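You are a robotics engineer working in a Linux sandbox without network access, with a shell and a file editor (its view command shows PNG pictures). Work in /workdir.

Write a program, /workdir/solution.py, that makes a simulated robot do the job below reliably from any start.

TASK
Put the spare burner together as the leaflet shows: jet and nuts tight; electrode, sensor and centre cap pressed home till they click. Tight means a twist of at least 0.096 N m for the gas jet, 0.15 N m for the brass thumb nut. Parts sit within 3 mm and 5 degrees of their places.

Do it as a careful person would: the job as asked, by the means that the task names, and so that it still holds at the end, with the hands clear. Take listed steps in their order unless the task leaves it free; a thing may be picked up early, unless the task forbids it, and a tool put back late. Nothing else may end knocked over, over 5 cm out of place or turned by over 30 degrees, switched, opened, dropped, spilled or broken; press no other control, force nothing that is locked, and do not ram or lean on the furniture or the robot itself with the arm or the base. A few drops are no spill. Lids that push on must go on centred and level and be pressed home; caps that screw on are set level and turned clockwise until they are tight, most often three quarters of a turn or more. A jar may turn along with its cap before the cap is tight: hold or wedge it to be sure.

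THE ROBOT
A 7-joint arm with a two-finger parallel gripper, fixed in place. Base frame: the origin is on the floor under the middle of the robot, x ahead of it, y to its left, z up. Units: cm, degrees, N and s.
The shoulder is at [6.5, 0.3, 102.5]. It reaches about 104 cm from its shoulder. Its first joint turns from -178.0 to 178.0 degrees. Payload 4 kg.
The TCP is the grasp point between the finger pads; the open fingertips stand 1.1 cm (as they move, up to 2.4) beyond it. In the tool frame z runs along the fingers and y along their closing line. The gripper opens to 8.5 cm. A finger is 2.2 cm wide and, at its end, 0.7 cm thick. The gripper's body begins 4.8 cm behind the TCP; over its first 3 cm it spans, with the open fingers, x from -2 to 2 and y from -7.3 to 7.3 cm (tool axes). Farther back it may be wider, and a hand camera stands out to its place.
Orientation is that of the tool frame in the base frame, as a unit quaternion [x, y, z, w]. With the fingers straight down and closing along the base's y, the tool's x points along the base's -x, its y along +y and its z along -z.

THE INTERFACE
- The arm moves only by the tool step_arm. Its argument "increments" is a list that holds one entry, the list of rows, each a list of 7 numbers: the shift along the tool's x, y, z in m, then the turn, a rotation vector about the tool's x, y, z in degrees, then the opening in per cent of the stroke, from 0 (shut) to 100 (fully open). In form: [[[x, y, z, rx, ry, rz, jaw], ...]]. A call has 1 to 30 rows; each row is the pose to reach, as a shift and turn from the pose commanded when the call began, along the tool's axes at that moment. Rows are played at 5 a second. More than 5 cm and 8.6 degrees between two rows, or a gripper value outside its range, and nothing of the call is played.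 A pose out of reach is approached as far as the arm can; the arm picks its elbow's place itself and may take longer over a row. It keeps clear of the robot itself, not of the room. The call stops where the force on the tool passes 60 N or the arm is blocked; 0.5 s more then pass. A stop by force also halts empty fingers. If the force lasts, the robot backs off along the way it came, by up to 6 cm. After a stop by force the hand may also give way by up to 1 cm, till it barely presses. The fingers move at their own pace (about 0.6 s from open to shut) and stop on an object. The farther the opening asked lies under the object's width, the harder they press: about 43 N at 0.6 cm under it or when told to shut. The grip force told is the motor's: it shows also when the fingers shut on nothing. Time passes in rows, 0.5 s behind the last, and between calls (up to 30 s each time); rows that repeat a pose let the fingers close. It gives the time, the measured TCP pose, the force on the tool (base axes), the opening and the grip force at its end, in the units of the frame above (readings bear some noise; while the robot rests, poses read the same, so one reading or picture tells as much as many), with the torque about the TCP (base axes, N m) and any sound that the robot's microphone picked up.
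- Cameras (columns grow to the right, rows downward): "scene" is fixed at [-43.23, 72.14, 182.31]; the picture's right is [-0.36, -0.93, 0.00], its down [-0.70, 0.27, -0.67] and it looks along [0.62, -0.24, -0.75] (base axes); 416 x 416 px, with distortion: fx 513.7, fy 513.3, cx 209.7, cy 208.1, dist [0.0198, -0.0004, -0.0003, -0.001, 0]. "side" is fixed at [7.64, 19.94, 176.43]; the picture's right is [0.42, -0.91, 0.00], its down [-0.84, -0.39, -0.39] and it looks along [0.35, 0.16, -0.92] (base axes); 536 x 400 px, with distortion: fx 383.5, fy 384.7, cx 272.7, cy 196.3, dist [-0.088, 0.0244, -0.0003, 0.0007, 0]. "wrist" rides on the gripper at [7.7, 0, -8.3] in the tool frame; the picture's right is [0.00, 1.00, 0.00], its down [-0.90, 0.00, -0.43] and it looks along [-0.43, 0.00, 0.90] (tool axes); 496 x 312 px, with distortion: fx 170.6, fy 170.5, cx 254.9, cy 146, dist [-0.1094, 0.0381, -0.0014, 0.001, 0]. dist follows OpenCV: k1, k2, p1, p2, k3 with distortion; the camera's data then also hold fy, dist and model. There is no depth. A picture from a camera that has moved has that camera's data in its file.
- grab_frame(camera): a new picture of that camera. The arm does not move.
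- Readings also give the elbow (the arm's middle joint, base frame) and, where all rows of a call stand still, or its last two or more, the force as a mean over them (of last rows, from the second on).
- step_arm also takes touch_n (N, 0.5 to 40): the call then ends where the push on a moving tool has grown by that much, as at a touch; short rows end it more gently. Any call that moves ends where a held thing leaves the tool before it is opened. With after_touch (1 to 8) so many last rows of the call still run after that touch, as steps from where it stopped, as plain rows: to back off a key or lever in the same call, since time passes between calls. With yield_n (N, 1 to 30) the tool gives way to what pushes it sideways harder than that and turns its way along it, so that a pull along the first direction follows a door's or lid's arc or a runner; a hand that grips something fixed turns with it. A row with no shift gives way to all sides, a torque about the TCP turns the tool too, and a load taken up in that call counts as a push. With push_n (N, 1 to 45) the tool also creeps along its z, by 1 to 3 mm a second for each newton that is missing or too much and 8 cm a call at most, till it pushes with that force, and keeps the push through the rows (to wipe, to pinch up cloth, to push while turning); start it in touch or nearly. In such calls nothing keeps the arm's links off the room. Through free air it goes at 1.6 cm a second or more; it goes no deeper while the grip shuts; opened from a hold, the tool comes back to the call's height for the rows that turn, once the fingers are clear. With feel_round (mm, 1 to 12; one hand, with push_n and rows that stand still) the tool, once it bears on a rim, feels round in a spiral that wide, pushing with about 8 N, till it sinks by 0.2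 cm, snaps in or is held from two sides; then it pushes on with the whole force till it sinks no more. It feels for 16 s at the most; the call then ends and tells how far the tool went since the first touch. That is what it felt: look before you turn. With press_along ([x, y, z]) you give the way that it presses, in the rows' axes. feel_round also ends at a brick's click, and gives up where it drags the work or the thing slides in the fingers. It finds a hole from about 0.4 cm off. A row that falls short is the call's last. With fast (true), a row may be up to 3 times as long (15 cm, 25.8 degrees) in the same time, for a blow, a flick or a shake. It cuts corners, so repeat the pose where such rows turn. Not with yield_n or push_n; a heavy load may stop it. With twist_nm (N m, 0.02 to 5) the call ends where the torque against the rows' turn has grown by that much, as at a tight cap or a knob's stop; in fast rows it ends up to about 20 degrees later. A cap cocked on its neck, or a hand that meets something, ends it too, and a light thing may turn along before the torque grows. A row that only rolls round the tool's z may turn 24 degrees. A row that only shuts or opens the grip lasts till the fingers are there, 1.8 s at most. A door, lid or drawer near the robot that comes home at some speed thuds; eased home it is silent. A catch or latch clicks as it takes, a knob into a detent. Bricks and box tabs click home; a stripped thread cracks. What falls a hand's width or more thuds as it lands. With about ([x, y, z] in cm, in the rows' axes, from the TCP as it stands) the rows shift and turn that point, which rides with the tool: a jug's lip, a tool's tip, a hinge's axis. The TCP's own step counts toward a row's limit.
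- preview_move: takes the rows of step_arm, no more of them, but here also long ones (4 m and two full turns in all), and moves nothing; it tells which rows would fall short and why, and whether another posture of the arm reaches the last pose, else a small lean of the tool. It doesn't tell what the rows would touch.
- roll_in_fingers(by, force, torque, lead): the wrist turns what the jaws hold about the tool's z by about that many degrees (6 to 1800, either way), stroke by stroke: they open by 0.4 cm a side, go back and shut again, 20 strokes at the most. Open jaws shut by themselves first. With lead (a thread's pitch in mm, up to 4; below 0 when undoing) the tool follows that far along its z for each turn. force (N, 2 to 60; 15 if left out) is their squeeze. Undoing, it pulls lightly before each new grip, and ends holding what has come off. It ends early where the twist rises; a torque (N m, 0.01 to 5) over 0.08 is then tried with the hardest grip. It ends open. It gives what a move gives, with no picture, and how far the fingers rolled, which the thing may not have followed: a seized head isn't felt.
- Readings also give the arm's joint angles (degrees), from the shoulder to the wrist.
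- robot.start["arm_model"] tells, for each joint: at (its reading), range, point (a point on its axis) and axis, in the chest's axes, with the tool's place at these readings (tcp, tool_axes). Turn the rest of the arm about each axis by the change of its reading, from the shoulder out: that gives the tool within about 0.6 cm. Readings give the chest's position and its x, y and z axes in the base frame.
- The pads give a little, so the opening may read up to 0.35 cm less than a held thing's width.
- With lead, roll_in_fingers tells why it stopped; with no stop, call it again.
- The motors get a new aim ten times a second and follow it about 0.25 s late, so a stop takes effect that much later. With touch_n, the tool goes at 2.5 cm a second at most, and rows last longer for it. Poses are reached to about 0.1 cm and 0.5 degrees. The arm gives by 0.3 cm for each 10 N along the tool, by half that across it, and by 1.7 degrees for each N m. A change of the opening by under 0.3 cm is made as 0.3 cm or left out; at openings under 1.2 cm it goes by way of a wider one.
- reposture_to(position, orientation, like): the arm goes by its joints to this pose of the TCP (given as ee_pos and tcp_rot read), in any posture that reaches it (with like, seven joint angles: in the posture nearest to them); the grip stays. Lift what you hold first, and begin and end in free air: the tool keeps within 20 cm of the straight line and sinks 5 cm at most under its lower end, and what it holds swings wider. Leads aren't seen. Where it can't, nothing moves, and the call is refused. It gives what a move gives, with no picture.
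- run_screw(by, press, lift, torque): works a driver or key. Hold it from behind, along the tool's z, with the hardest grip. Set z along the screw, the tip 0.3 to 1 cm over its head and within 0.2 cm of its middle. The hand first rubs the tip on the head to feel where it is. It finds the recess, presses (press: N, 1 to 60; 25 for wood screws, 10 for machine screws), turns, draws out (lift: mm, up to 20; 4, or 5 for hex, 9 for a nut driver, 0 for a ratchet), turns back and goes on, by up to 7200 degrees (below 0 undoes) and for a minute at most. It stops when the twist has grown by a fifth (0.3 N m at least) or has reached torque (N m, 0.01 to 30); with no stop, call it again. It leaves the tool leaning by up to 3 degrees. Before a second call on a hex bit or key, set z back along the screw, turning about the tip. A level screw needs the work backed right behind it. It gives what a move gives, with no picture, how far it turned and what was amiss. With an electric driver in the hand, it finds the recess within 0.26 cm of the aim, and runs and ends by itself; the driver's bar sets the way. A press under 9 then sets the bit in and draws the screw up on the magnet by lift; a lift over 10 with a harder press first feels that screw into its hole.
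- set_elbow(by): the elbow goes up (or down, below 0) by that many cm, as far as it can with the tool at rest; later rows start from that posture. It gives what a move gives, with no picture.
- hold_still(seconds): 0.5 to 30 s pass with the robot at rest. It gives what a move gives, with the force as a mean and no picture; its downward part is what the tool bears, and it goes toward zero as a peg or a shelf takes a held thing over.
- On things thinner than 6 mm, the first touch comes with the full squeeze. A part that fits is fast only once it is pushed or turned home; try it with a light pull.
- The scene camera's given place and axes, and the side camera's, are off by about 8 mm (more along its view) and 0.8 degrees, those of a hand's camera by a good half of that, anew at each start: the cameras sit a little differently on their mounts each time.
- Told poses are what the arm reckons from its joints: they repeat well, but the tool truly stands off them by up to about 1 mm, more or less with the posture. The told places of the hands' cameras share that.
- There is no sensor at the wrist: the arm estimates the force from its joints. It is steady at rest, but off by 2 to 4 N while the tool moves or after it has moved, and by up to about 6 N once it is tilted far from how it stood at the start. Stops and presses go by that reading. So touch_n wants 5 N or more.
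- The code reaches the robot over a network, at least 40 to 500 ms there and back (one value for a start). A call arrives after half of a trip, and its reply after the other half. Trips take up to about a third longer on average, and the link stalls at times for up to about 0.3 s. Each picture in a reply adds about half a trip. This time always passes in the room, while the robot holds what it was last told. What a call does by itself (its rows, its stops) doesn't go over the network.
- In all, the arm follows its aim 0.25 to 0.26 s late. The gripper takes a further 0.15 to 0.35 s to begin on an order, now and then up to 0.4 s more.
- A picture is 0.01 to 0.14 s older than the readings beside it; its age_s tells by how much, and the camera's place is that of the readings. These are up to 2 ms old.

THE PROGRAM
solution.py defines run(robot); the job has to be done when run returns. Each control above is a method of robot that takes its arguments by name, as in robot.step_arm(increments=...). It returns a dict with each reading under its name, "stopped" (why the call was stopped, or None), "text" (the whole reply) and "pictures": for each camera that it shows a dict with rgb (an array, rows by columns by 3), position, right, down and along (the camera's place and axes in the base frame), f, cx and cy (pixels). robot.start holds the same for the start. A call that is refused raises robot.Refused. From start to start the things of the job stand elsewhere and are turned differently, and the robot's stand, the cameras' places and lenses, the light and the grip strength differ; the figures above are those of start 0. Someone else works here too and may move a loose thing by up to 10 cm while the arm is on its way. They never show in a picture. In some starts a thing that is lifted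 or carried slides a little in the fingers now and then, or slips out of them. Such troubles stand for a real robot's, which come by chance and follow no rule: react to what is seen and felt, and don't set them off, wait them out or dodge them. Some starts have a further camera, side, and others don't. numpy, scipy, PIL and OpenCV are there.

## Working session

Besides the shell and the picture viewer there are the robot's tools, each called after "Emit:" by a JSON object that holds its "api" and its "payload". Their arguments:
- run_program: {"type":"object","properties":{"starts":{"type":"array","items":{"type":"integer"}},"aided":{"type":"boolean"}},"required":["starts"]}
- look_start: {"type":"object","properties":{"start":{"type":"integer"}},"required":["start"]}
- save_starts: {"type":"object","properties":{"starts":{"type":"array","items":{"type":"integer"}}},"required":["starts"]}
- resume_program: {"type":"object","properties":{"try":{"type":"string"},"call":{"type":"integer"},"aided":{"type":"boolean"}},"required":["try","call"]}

Start 0 reads:
time_s: 0.0
ee_pos: [45.67, -5.8, 105.71]
tcp_rot: [0.001, 1.0, 0.0, 0.001]
ft_force: [0.0, 0.0, 0.0]
wrist_torque: [0.0, 0.0, 0.0]
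opening: 8.52
gripper_force: 0.1
joint angles: [119.0, -45.1, 79.4, 91.3, 44.5, 96.5, 142.5]
elbow: [21.21, -25.19, 132.61]
chest position: [0.01, 0.01, 102.47]
chest axes: [[1.0, -0.0004, 0.0], [0.0004, 1.0, 0.0], [0.0, 0.0, 1.0]]
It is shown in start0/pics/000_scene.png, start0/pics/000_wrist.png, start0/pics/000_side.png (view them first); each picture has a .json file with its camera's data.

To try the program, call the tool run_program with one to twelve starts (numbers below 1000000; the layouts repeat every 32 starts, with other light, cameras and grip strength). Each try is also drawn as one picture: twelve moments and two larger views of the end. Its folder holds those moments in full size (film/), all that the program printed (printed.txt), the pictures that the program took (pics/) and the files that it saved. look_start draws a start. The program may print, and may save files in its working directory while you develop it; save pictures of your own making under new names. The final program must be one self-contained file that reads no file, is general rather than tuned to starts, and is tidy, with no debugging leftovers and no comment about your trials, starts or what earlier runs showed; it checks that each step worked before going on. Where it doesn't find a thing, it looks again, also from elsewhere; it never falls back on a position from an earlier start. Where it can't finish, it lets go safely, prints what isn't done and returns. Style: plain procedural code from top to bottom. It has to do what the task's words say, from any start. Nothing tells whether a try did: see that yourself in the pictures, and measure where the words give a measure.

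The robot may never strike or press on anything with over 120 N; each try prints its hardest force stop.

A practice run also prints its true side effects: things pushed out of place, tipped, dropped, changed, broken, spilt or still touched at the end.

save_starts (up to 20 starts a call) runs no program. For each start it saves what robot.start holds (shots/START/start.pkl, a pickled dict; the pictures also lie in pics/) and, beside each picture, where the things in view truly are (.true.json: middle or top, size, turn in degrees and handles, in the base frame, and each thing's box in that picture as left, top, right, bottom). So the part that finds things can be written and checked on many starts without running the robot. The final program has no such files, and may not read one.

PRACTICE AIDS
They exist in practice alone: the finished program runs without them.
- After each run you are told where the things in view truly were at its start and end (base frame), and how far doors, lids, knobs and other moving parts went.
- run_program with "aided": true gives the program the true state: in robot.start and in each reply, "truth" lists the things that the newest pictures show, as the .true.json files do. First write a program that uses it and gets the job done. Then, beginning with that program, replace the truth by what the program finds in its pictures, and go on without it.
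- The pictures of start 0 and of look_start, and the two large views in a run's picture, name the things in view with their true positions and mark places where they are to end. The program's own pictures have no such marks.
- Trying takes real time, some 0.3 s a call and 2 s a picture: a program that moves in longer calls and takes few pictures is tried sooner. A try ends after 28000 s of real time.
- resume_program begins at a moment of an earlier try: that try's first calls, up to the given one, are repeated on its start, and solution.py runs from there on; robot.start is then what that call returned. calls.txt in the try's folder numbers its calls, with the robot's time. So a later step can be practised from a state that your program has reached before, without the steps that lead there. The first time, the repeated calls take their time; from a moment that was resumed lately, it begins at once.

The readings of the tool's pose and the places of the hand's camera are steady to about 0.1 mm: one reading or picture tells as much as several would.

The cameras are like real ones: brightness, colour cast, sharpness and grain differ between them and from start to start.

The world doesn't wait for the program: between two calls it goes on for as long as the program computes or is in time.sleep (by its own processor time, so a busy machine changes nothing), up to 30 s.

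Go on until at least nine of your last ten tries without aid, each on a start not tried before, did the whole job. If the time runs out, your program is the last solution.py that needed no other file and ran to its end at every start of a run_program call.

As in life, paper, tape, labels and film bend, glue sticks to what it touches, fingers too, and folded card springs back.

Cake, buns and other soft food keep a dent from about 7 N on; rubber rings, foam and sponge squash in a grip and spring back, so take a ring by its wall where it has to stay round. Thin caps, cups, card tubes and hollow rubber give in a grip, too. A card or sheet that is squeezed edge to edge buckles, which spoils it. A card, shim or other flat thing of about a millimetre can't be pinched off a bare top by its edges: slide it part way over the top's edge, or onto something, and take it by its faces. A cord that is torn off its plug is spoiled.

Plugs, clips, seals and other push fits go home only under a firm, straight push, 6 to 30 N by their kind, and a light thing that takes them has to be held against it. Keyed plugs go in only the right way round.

```bash
cd /workdir; ls -laR . | head -50; cat start0/pics/*.json; nproc; free -g; python3 -V
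```

```text
.:
total 16
drwxr-xr-x  4 agent agent 4096 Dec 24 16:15 .
drwxr-xr-x 22 root  root  4096 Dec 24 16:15 ..
drwxr-xr-x  2 agent agent 4096 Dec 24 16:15 pics
drwxr-xr-x  3 agent agent 4096 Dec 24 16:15 start0

./pics:
total 8
drwxr-xr-x 2 agent agent 4096 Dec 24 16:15 .
drwxr-xr-x 4 agent agent 4096 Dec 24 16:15 ..

./start0:
total 12
drwxr-xr-x 3 agent agent 4096 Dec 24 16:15 .
drwxr-xr-x 4 agent agent 4096 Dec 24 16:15 ..
drwxr-xr-x 2 agent agent 4096 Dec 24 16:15 pics

./start0/pics:
total 836
drwxr-xr-x 2 agent agent   4096 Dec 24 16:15 .
drwxr-xr-x 3 agent agent   4096 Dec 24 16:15 ..
-rw-r--r-- 1 agent agent    277 Jan  1  1970 000_scene.json
-rw-r--r-- 1 agent agent 287132 Jan  1  1970 000_scene.png
-rw-r--r-- 1 agent agent    273 Jan  1  1970 000_side.json
-rw-r--r-- 1 agent agent 310373 Jan  1  1970 000_side.png
-rw-r--r-- 1 agent agent    269 Jan  1  1970 000_wrist.json
-rw-r--r-- 1 agent agent 230381 Jan  1  1970 000_wrist.png
{"position": [-43.23, 72.14, 182.31], "right": [-0.3576, -0.9339, 0.0], "down": [-0.6959, 0.2665, -0.6668], "along": [0.6227, -0.2384, -0.7452], "f": 513.7, "cx": 209.7, "cy": 208.1, "fy": 513.3, "dist": [0.0198, -0.0004, -0.0003, -0.001, 0], "model": "radial", "age_s": 0.028}{"position": [7.64, 19.94, 176.43], "right": [0.4192, -0.9079, 0.0], "down": [-0.8366, -0.3862, -0.3884], "along": [0.3527, 0.1628, -0.9215], "f": 383.5, "cx": 272.7, "cy": 196.3, "fy": 384.7, "dist": [-0.088, 0.0244, -0.0003, 0.0007, 0], "model": "radial", "age_s": 0.045}{"position": [37.95, -5.83, 113.92], "right": [0.0017, 1.0, 0.0], "down": [0.9018, -0.0016, 0.4321], "along": [0.4321, -0.0007, -0.9018], "f": 170.6, "cx": 254.9, "cy": 146.0, "fy": 170.5, "dist": [-0.1094, 0.0381, -0.0014, 0.001, 0], "model": "radial", "age_s": 0.021}2
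               total        used        free      shared  buff/cache   available
Mem:               3           0           3           0           0           3
Swap:              0           0           0
Python 3.13.15
```

View /workdir/start0/pics/000_scene.png

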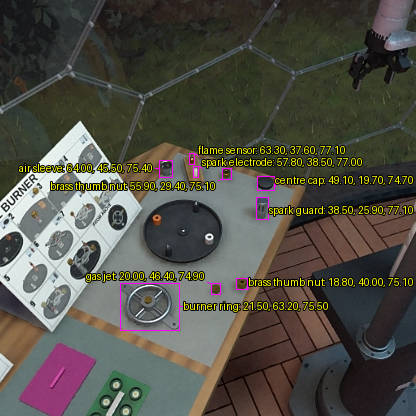

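View /workdir/start0/pics/000_wrist.png

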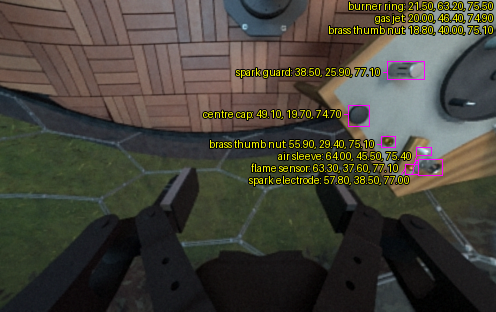

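View /workdir/start0/pics/000_side.png

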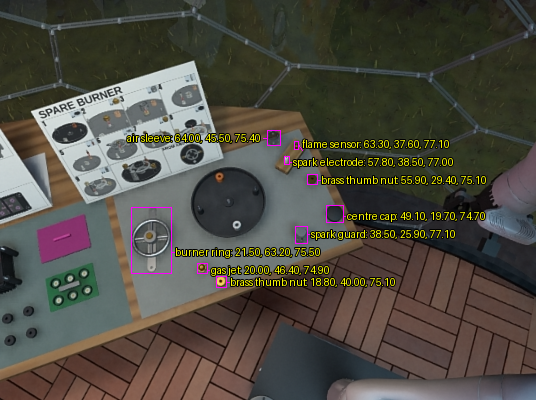

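Emit:
{"api": "save_starts", "payload": {"starts": [0,1,2,3,4,5,6,7,8,9,10,11,12,13,14,15]}}

```text
shots/0: start.pkl, pics/000_scene.true.json, pics/000_wrist.true.json, pics/000_side.true.json
shots/1: start.pkl, pics/000_scene.true.json, pics/000_wrist.true.json, pics/000_side.true.json
shots/2: start.pkl, pics/000_scene.true.json, pics/000_wrist.true.json, pics/000_side.true.json
shots/3: start.pkl, pics/000_scene.true.json, pics/000_wrist.true.json, pics/000_side.true.json
shots/4: start.pkl, pics/000_scene.true.json, pics/000_wrist.true.json, pics/000_side.true.json
shots/5: start.pkl, pics/000_scene.true.json, pics/000_wrist.true.json, pics/000_side.true.json
shots/6: start.pkl, pics/000_scene.true.json, pics/000_wrist.true.json, pics/000_side.true.json
shots/7: start.pkl, pics/000_scene.true.json, pics/000_wrist.true.json, pics/000_side.true.json
shots/8: start.pkl, pics/000_scene.true.json, pics/000_wrist.true.json, pics/000_side.true.json
shots/9: start.pkl, pics/000_scene.true.json, pics/000_wrist.true.json, pics/000_side.true.json
shots/10: start.pkl, pics/000_scene.true.json, pics/000_wrist.true.json, pics/000_side.true.json
shots/11: start.pkl, pics/000_scene.true.json, pics/000_wrist.true.json, pics/000_side.true.json
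shots/12: start.pkl, pics/000_scene.true.json, pics/000_wrist.true.json, pics/000_side.true.json
shots/13: start.pkl, pics/000_scene.true.json, pics/000_wrist.true.json, pics/000_side.true.json
shots/14: start.pkl, pics/000_scene.true.json, pics/000_wrist.true.json, pics/000_side.true.json
shots/15: start.pkl, pics/000_scene.true.json, pics/000_wrist.true.json, pics/000_side.true.json
```

Emit:
{"api": "look_start", "payload": {"start": 1}}

```text
time_s: 0.0
ee_pos: [6.68, 36.99, 107.11]
tcp_rot: [0.001, 1.0, 0.0, 0.0]
ft_force: [0.0, 0.0, 0.0]
wrist_torque: [0.0, 0.0, 0.0]
opening: 8.51
gripper_force: 0.0
joint angles: [88.5, 8.4, -0.4, 92.6, 0.0, 79.0, 91.1]
elbow: [6.7, 6.1, 144.09]
chest position: [0.01, 0.01, 102.48]
chest axes: [[1.0, -0.0004, 0.0], [0.0004, 1.0, 0.0], [0.0, 0.0, 1.0]]
pictures: runs/002_start1/pics/000_scene.png, runs/002_start1/pics/000_wrist.png, runs/002_start1/pics/000_side.png
```

```bash
cd /workdir; ls shots/0 shots/0/pics runs/*; cat shots/0/pics/000_scene.true.json; echo; python3 -c "
import pickle
s=pickle.load(open('shots/0/start.pkl','rb'))
for k,v in s.items():
    if k=='pictures':
        for c,p in v.items(): print(c,{a:(b if a!='rgb' else b.shape) for a,b in p.items()})
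    else: print(k,v)
"; python3 -c "import cv2,scipy,numpy;print(cv2.__version__,scipy.__version__,numpy.__version__)"; pip list 2>/dev/null
```

```text
runs/002_start1:
pics

shots/0:
pics
start.pkl

shots/0/pics:
000_scene.json
000_scene.png
000_scene.true.json
000_side.json
000_side.png
000_side.true.json
000_wrist.json
000_wrist.png
000_wrist.true.json
{"time_s": 0.0, "things": [{"name": "air sleeve", "centre": [64.0, 45.5, 75.4], "size": [3.8, 3.8, 2.8], "yaw": 147.0, "tilt": 0, "foot_top_z": [74.0, 76.8], "box": [159, 160, 172, 177]}, {"name": "burner ring", "centre": [21.5, 63.2, 75.5], "size": [18.8, 11.7, 3.1], "yaw": 30.0, "tilt": 0, "foot_top_z": [74.0, 77.1], "box": [120, 283, 179, 330]}, {"name": "spark guard", "centre": [38.5, 25.9, 77.1], "size": [2.9, 2.9, 6.2], "yaw": 32.0, "tilt": 0, "foot_top_z": [74.0, 80.2], "box": [256, 197, 268, 219]}, {"name": "gas jet", "centre": [20.0, 46.4, 74.9], "size": [2.1, 2.4, 1.8], "yaw": -160.0, "tilt": 0, "foot_top_z": [74.0, 75.8], "box": [211, 283, 220, 294]}, {"name": "centre cap", "centre": [49.1, 19.7, 74.7], "size": [4.8, 4.8, 1.4], "yaw": -156.0, "tilt": 0, "foot_top_z": [74.0, 75.4], "box": [257, 176, 274, 190]}, {"name": "spark electrode", "centre": [57.8, 38.5, 77.0], "size": [1.3, 1.3, 4.9], "yaw": -9.0, "tilt": 0, "foot_top_z": [74.6, 79.5], "box": [193, 166, 198, 177]}, {"name": "flame sensor", "centre": [63.3, 37.6, 77.1], "size": [1.3, 1.3, 5.1], "yaw": -9.0, "tilt": 0, "foot_top_z": [74.6, 79.7], "box": [189, 153, 194, 164]}, {"name": "brass thumb nut", "centre": [18.8, 40.0, 75.1], "size": [2.5, 2.5, 2.2], "yaw": -175.0, "tilt": 0, "foot_top_z": [74.0, 76.2], "box": [236, 278, 247, 289]}, {"name": "brass thumb nut", "centre": [55.9, 29.4, 75.1], "size": [2.5, 2.5, 2.2], "yaw": 164.0, "tilt": 0, "foot_top_z":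 [74.0, 76.2], "box": [222, 168, 231, 179]}]}
stopped None
text time_s: 0.0
ee_pos: [45.67, -5.8, 105.71]
tcp_rot: [0.001, 1.0, 0.0, 0.001]
ft_force: [0.0, 0.0, 0.0]
wrist_torque: [0.0, 0.0, 0.0]
opening: 8.52
gripper_force: 0.1
joint angles: [119.0, -45.1, 79.4, 91.3, 44.5, 96.5, 142.5]
elbow: [21.21, -25.19, 132.61]
chest position: [0.01, 0.01, 102.47]
chest axes: [[1.0, -0.0004, 0.0], [0.0004, 1.0, 0.0], [0.0, 0.0, 1.0]]
time_s 0.0
ee_pos [45.67, -5.8, 105.71]
tcp_rot [0.001, 1.0, 0.0, 0.001]
ft_force [0.0, 0.0, 0.0]
wrist_torque [0.0, 0.0, 0.0]
opening 8.52
gripper_force 0.1
joint angles [119.0, -45.1, 79.4, 91.3, 44.5, 96.5, 142.5]
elbow [21.21, -25.19, 132.61]
chest position [0.01, 0.01, 102.47]
chest axes [[1.0, -0.0004, 0.0], [0.0004, 1.0, 0.0], [0.0, 0.0, 1.0]]
scene {'position': array([-43.23,  72.14, 182.31]), 'right': array([-0.3576, -0.9339,  0.    ]), 'down': array([-0.6959,  0.2665, -0.6668]), 'along': array([ 0.6227, -0.2384, -0.7452]), 'f': 513.7, 'cx': 209.7, 'cy': 208.1, 'fy': 513.3, 'dist': array([ 0.0198, -0.0004, -0.0003, -0.001 ,  0.    ]), 'model': 'radial', 'age_s': 0.028, 'rgb': (416, 416, 3)}
wrist {'position': array([ 37.95,  -5.83, 113.92]), 'right': array([0.0017, 1.    , 0.    ]), 'down': array([ 0.9018, -0.0016,  0.4321]), 'along': array([ 4.321e-01, -7.000e-04, -9.018e-01]), 'f': 170.6, 'cx': 254.9, 'cy': 146.0, 'fy': 170.5, 'dist': array([-0.1094,  0.0381, -0.0014,  0.001 ,  0.    ]), 'model': 'radial', 'age_s': 0.021, 'rgb': (312, 496, 3)}
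side {'position': array([  7.64,  19.94, 176.43]), 'right': array([ 0.4192, -0.9079,  0.    ]), 'down': array([-0.8366, -0.3862, -0.3884]), 'along': array([ 0.3527,  0.1628, -0.9215]), 'f': 383.5, 'cx': 272.7, 'cy': 196.3, 'fy': 384.7, 'dist': array([-0.088 ,  0.0244, -0.0003,  0.0007,  0.    ]), 'model': 'radial', 'age_s': 0.045, 'rgb': (400, 536, 3)}
arm_model {'at': [119.03, -45.07, 79.43, 91.32, 44.51, 96.46, 142.45], 'range': [[-175.0, 175.0], [-126.0, 126.0], [-175.0, 175.0], [2.0, 145.0], [-175.0, 175.0], [-117.0, 117.0], [-175.0, 175.0]], 'point': [[6.0, 0.0, -12.84], [6.47, 0.26, 0.0], [14.25, -12.45, 14.86], [21.16, -25.14, 30.16], [37.28, -12.21, 32.97], [45.62, -5.8, 34.17], [45.64, -5.78, 17.43]], 'axis': [[0.0, 0.0, 1.0], [-0.8744, -0.4853, 0.0], [-0.3435, 0.619, -0.7063], [-0.4974, 0.518, 0.6959], [-0.7885, -0.6045, -0.1136], [-0.6083, 0.7937, -0.0008], [-0.0014, -0.0001, 1.0]], 'slides': [False, False, False, False, False, False, False], 'tcp': [45.66, -5.78, 3.22], 'tool_axes': [[-1.0, 0.0014, -0.0014], [0.0014, 1.0, 0.0001], [0.0014, 0.0001, -1.0]]}
4.12.0 1.16.1 2.3.5
```

View /workdir/runs/002_start1/pics/000_scene.png

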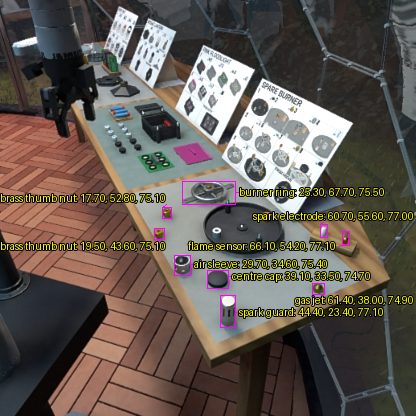

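View /workdir/runs/002_start1/pics/000_side.png

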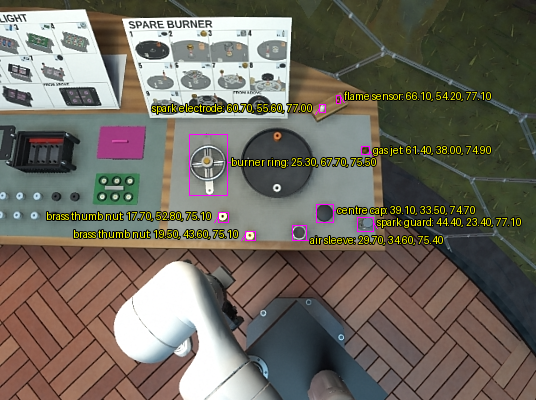

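Emit:
{"api": "save_starts", "payload": {"starts": [16,17,18,19,20,21,22,23,24,25,26,27,28,29,30,31]}}

```text
shots/16: start.pkl, pics/000_scene.true.json, pics/000_wrist.true.json, pics/000_side.true.json
shots/17: start.pkl, pics/000_scene.true.json, pics/000_wrist.true.json, pics/000_side.true.json
shots/18: start.pkl, pics/000_scene.true.json, pics/000_wrist.true.json, pics/000_side.true.json
shots/19: start.pkl, pics/000_scene.true.json, pics/000_wrist.true.json, pics/000_side.true.json
shots/20: start.pkl, pics/000_scene.true.json, pics/000_wrist.true.json, pics/000_side.true.json
shots/21: start.pkl, pics/000_scene.true.json, pics/000_wrist.true.json, pics/000_side.true.json
shots/22: start.pkl, pics/000_scene.true.json, pics/000_wrist.true.json, pics/000_side.true.json
shots/23: start.pkl, pics/000_scene.true.json, pics/000_wrist.true.json, pics/000_side.true.json
shots/24: start.pkl, pics/000_scene.true.json, pics/000_wrist.true.json, pics/000_side.true.json
shots/25: start.pkl, pics/000_scene.true.json, pics/000_wrist.true.json, pics/000_side.true.json
shots/26: start.pkl, pics/000_scene.true.json, pics/000_wrist.true.json, pics/000_side.true.json
shots/27: start.pkl, pics/000_scene.true.json, pics/000_wrist.true.json, pics/000_side.true.json
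shots/28: start.pkl, pics/000_scene.true.json, pics/000_wrist.true.json, pics/000_side.true.json
shots/29: start.pkl, pics/000_scene.true.json, pics/000_wrist.true.json, pics/000_side.true.json
shots/30: start.pkl, pics/000_scene.true.json, pics/000_wrist.true.json, pics/000_side.true.json
shots/31: start.pkl, pics/000_scene.true.json, pics/000_wrist.true.json, pics/000_side.true.json
```

```bash
cd /workdir; mkdir -p dev; cat > dev/mont.py <<'E'
import pickle,cv2,numpy as np,json,os
for cam in ['scene','side']:
  for b in range(2):
    ims=[]
    for i in range(b*16,b*16+16):
        s=pickle.load(open(f'shots/{i}/start.pkl','rb'))
        im=s['pictures'][cam]['rgb'][:,:,::-1].copy() if cam in s['pictures'] else np.zeros((400,536,3),np.uint8)
        im=cv2.resize(im,(416,416) if cam=='scene' else (482,360))
        cv2.putText(im,str(i),(5,20),0,0.7,(0,255,255),2)
        ims.append(im)
    cv2.imwrite(f'dev/m_{cam}{b}.png',np.vstack([np.hstack(ims[r*4:r*4+4]) for r in range(4)]))
for i in range(32):
    s=pickle.load(open(f'shots/{i}/start.pkl','rb'))
    print(i,s['ee_pos'],[(c,p['rgb'].shape,p['f'],np.round(p['position']).tolist()) for c,p in s['pictures'].items()],s['chest position'])
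E
sleep 20; python3 dev/mont.py
```

```text
0 [45.67, -5.8, 105.71] [('scene', (416, 416, 3), 513.7, [-43.0, 72.0, 182.0]), ('wrist', (312, 496, 3), 170.6, [38.0, -6.0, 114.0]), ('side', (400, 536, 3), 383.5, [8.0, 20.0, 176.0])] [0.01, 0.01, 102.47]
1 [6.68, 36.99, 107.11] [('scene', (416, 416, 3), 377.1, [57.0, -26.0, 139.0]), ('wrist', (312, 496, 3), 170.6, [-1.0, 37.0, 115.0]), ('side', (400, 536, 3), 359.4, [18.0, 33.0, 177.0])] [0.01, 0.01, 102.48]
2 [47.2, -14.56, 104.71] [('scene', (416, 416, 3), 515.2, [-36.0, 58.0, 190.0]), ('wrist', (312, 496, 3), 170.6, [39.0, -15.0, 113.0]), ('side', (400, 536, 3), 494.5, [17.0, 21.0, 180.0])] [0.02, -0.01, 102.48]
3 [41.46, 28.32, 99.63] [('scene', (416, 416, 3), 476.7, [12.0, -45.0, 155.0]), ('wrist', (312, 496, 3), 170.6, [34.0, 28.0, 108.0]), ('side', (400, 536, 3), 430.9, [40.0, 34.0, 175.0])] [-0.01, -0.01, 102.49]
4 [45.93, -3.43, 106.0] [('scene', (416, 416, 3), 555.9, [-90.0, 83.0, 189.0]), ('wrist', (312, 496, 3), 170.6, [38.0, -3.0, 114.0]), ('side', (400, 536, 3), 471.5, [16.0, 17.0, 177.0])] [-0.01, -0.01, 102.49]
5 [32.82, -32.17, 106.92] [('scene', (416, 416, 3), 311.9, [7.0, 60.0, 141.0]), ('wrist', (312, 496, 3), 170.6, [25.0, -32.0, 115.0]), ('side', (400, 536, 3), 301.8, [32.0, 2.0, 178.0])] [-0.0, 0.01, 102.49]
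6 [26.63, 37.44, 106.04] [('scene', (416, 416, 3), 318.3, [-30.0, 52.0, 156.0]), ('wrist', (312, 496, 3), 170.6, [19.0, 37.0, 114.0]), ('side', (400, 536, 3), 336.7, [21.0, 16.0, 175.0])] [-0.01, 0.0, 102.49]
7 [45.38, 29.96, 103.23] [('scene', (416, 416, 3), 299.2, [-26.0, 46.0, 154.0]), ('wrist', (312, 496, 3), 170.6, [38.0, 30.0, 111.0]), ('side', (400, 536, 3), 494.5, [-5.0, 23.0, 206.0])] [0.01, 0.0, 102.47]
8 [52.22, 15.37, 101.12] [('scene', (416, 416, 3), 492.4, [-59.0, 79.0, 171.0]), ('wrist', (312, 496, 3), 170.6, [45.0, 15.0, 109.0]), ('side', (400, 536, 3), 494.5, [-76.0, 43.0, 218.0])] [0.01, 0.01, 102.48]
9 [45.51, 21.76, 100.73] [('scene', (416, 416, 3), 328.9, [-4.0, 51.0, 162.0]), ('wrist', (312, 496, 3), 170.6, [38.0, 22.0, 109.0]), ('side', (400, 536, 3), 494.5, [-68.0, 70.0, 202.0])] [-0.01, -0.0, 102.5]
10 [52.61, -2.3, 99.35] [('scene', (416, 416, 3), 332.4, [-39.0, 59.0, 141.0]), ('wrist', (312, 496, 3), 170.6, [45.0, -2.0, 108.0]), ('side', (400, 536, 3), 397.9, [21.0, 25.0, 181.0])] [-0.0, -0.01, 102.48]
11 [35.38, 29.34, 102.52] [('scene', (416, 416, 3), 402.0, [-29.0, 89.0, 139.0]), ('wrist', (312, 496, 3), 170.6, [28.0, 29.0, 111.0]), ('side', (400, 536, 3), 422.9, [10.0, 50.0, 175.0])] [0.01, 0.0, 102.47]
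12 [48.52, 24.52, 105.97] [('scene', (416, 416, 3), 335.7, [-16.0, 69.0, 148.0]), ('wrist', (312, 496, 3), 170.6, [41.0, 24.0, 114.0]), ('side', (400, 536, 3), 293.1, [25.0, 33.0, 176.0])] [0.0, -0.01, 102.49]
13 [55.52, 1.99, 99.52] [('scene', (416, 416, 3), 474.5, [-56.0, 73.0, 154.0]), ('wrist', (312, 496, 3), 170.6, [48.0, 2.0, 108.0]), ('side', (400, 536, 3), 396.0, [17.0, 32.0, 174.0])] [-0.01, 0.02, 102.47]
14 [44.53, 31.16, 103.85] [('scene', (416, 416, 3), 470.6, [-38.0, 57.0, 178.0]), ('wrist', (312, 496, 3), 170.6, [37.0, 31.0, 112.0]), ('side', (400, 536, 3), 345.4, [36.0, 1.0, 173.0])] [-0.01, 0.0, 102.48]
15 [29.2, 35.53, 104.42] [('scene', (416, 416, 3), 343.7, [-32.0, 76.0, 134.0]), ('wrist', (312, 496, 3), 170.6, [21.0, 36.0, 113.0]), ('side', (400, 536, 3), 346.7, [16.0, 67.0, 173.0])] [0.01, -0.01, 102.48]
16 [44.76, 10.59, 108.92] [('scene', (416, 416, 3), 312.6, [-30.0, 52.0, 156.0]), ('wrist', (312, 496, 3), 170.6, [37.0, 11.0, 117.0]), ('side', (400, 536, 3), 348.7, [21.0, 25.0, 178.0])] [0.01, -0.01, 102.48]
17 [46.0, 28.95, 105.67] [('scene', (416, 416, 3), 322.6, [-23.0, 61.0, 140.0]), ('wrist', (312, 496, 3), 170.6, [38.0, 29.0, 114.0]), ('side', (400, 536, 3), 368.1, [27.0, 58.0, 176.0])] [-0.01, 0.01, 102.47]
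18 [54.13, 4.78, 100.56] [('scene', (416, 416, 3), 316.3, [-20.0, 57.0, 157.0]), ('wrist', (312, 496, 3), 170.6, [46.0, 5.0, 109.0]), ('side', (400, 536, 3), 342.7, [29.0, 16.0, 176.0])] [0.0, 0.0, 102.46]
19 [30.81, -34.29, 105.02] [('scene', (416, 416, 3), 321.1, [12.0, 41.0, 162.0]), ('wrist', (312, 496, 3), 170.6, [23.0, -34.0, 113.0]), ('side', (400, 536, 3), 349.4, [17.0, -17.0, 172.0])] [-0.01, 0.02, 102.5]
20 [43.35, 15.25, 100.65] [('scene', (416, 416, 3), 450.1, [-29.0, 51.0, 192.0]), ('wrist', (312, 496, 3), 170.6, [36.0, 15.0, 109.0]), ('side', (400, 536, 3), 297.3, [28.0, 23.0, 177.0])] [0.01, -0.01, 102.47]
21 [11.88, 44.85, 103.49] [('scene', (416, 416, 3), 417.1, [37.0, -18.0, 150.0]), ('wrist', (312, 496, 3), 170.6, [4.0, 45.0, 112.0]), ('side', (400, 536, 3), 439.8, [9.0, 59.0, 176.0])] [0.01, 0.0, 102.48]
22 [45.84, 29.22, 102.96] [('scene', (416, 416, 3), 329.5, [-21.0, 62.0, 158.0]), ('wrist', (312, 496, 3), 170.6, [38.0, 29.0, 111.0]), ('side', (400, 536, 3), 494.5, [3.0, 18.0, 204.0])] [0.0, 0.01, 102.48]
23 [36.07, 23.21, 100.23] [('scene', (416, 416, 3), 392.9, [29.0, 77.0, 135.0]), ('wrist', (312, 496, 3), 170.6, [28.0, 23.0, 108.0]), ('side', (400, 536, 3), 344.3, [16.0, -14.0, 172.0])] [-0.01, -0.01, 102.48]
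24 [27.48, 39.66, 103.46] [('scene', (416, 416, 3), 502.9, [29.0, -9.0, 152.0]), ('wrist', (312, 496, 3), 170.6, [20.0, 40.0, 112.0]), ('side', (400, 536, 3), 425.7, [0.0, 48.0, 172.0])] [0.01, -0.01, 102.48]
25 [28.76, 44.57, 99.58] [('scene', (416, 416, 3), 411.5, [50.0, -27.0, 144.0]), ('wrist', (312, 496, 3), 170.6, [21.0, 45.0, 108.0]), ('side', (400, 536, 3), 494.5, [-98.0, 59.0, 188.0])] [0.01, 0.0, 102.48]
26 [48.5, 24.5, 99.37] [('scene', (416, 416, 3), 323.0, [-34.0, 63.0, 137.0]), ('wrist', (312, 496, 3), 170.6, [41.0, 24.0, 108.0]), ('side', (400, 536, 3), 363.6, [25.0, 34.0, 179.0])] [-0.02, 0.01, 102.49]
27 [34.74, 33.53, 100.12] [('scene', (416, 416, 3), 327.6, [-22.0, 55.0, 157.0]), ('wrist', (312, 496, 3), 170.6, [27.0, 34.0, 108.0]), ('side', (400, 536, 3), 494.5, [-102.0, 64.0, 176.0])] [0.0, 0.01, 102.49]
28 [31.89, 33.12, 102.67] [('scene', (416, 416, 3), 350.3, [-31.0, 85.0, 134.0]), ('wrist', (312, 496, 3), 170.6, [24.0, 33.0, 111.0]), ('side', (400, 536, 3), 462.2, [20.0, 39.0, 179.0])] [0.0, -0.0, 102.49]
29 [51.43, 17.27, 98.61] [('scene', (416, 416, 3), 483.7, [-51.0, 55.0, 178.0]), ('wrist', (312, 496, 3), 170.6, [44.0, 17.0, 107.0]), ('side', (400, 536, 3), 374.0, [15.0, 24.0, 171.0])] [0.0, -0.0, 102.47]
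30 [15.81, 45.21, 102.56] [('scene', (416, 416, 3), 435.5, [39.0, -5.0, 161.0]), ('wrist', (312, 496, 3), 170.6, [8.0, 45.0, 111.0]), ('side', (400, 536, 3), 392.5, [-7.0, 82.0, 161.0])] [0.0, -0.0, 102.47]
31 [21.58, 38.2, 104.19] [('scene', (416, 416, 3), 324.9, [-28.0, 73.0, 136.0]), ('wrist', (312, 496, 3), 170.6, [14.0, 38.0, 112.0]), ('side', (400, 536, 3), 345.5, [32.0, 24.0, 177.0])] [-0.01, -0.01, 102.49]
```

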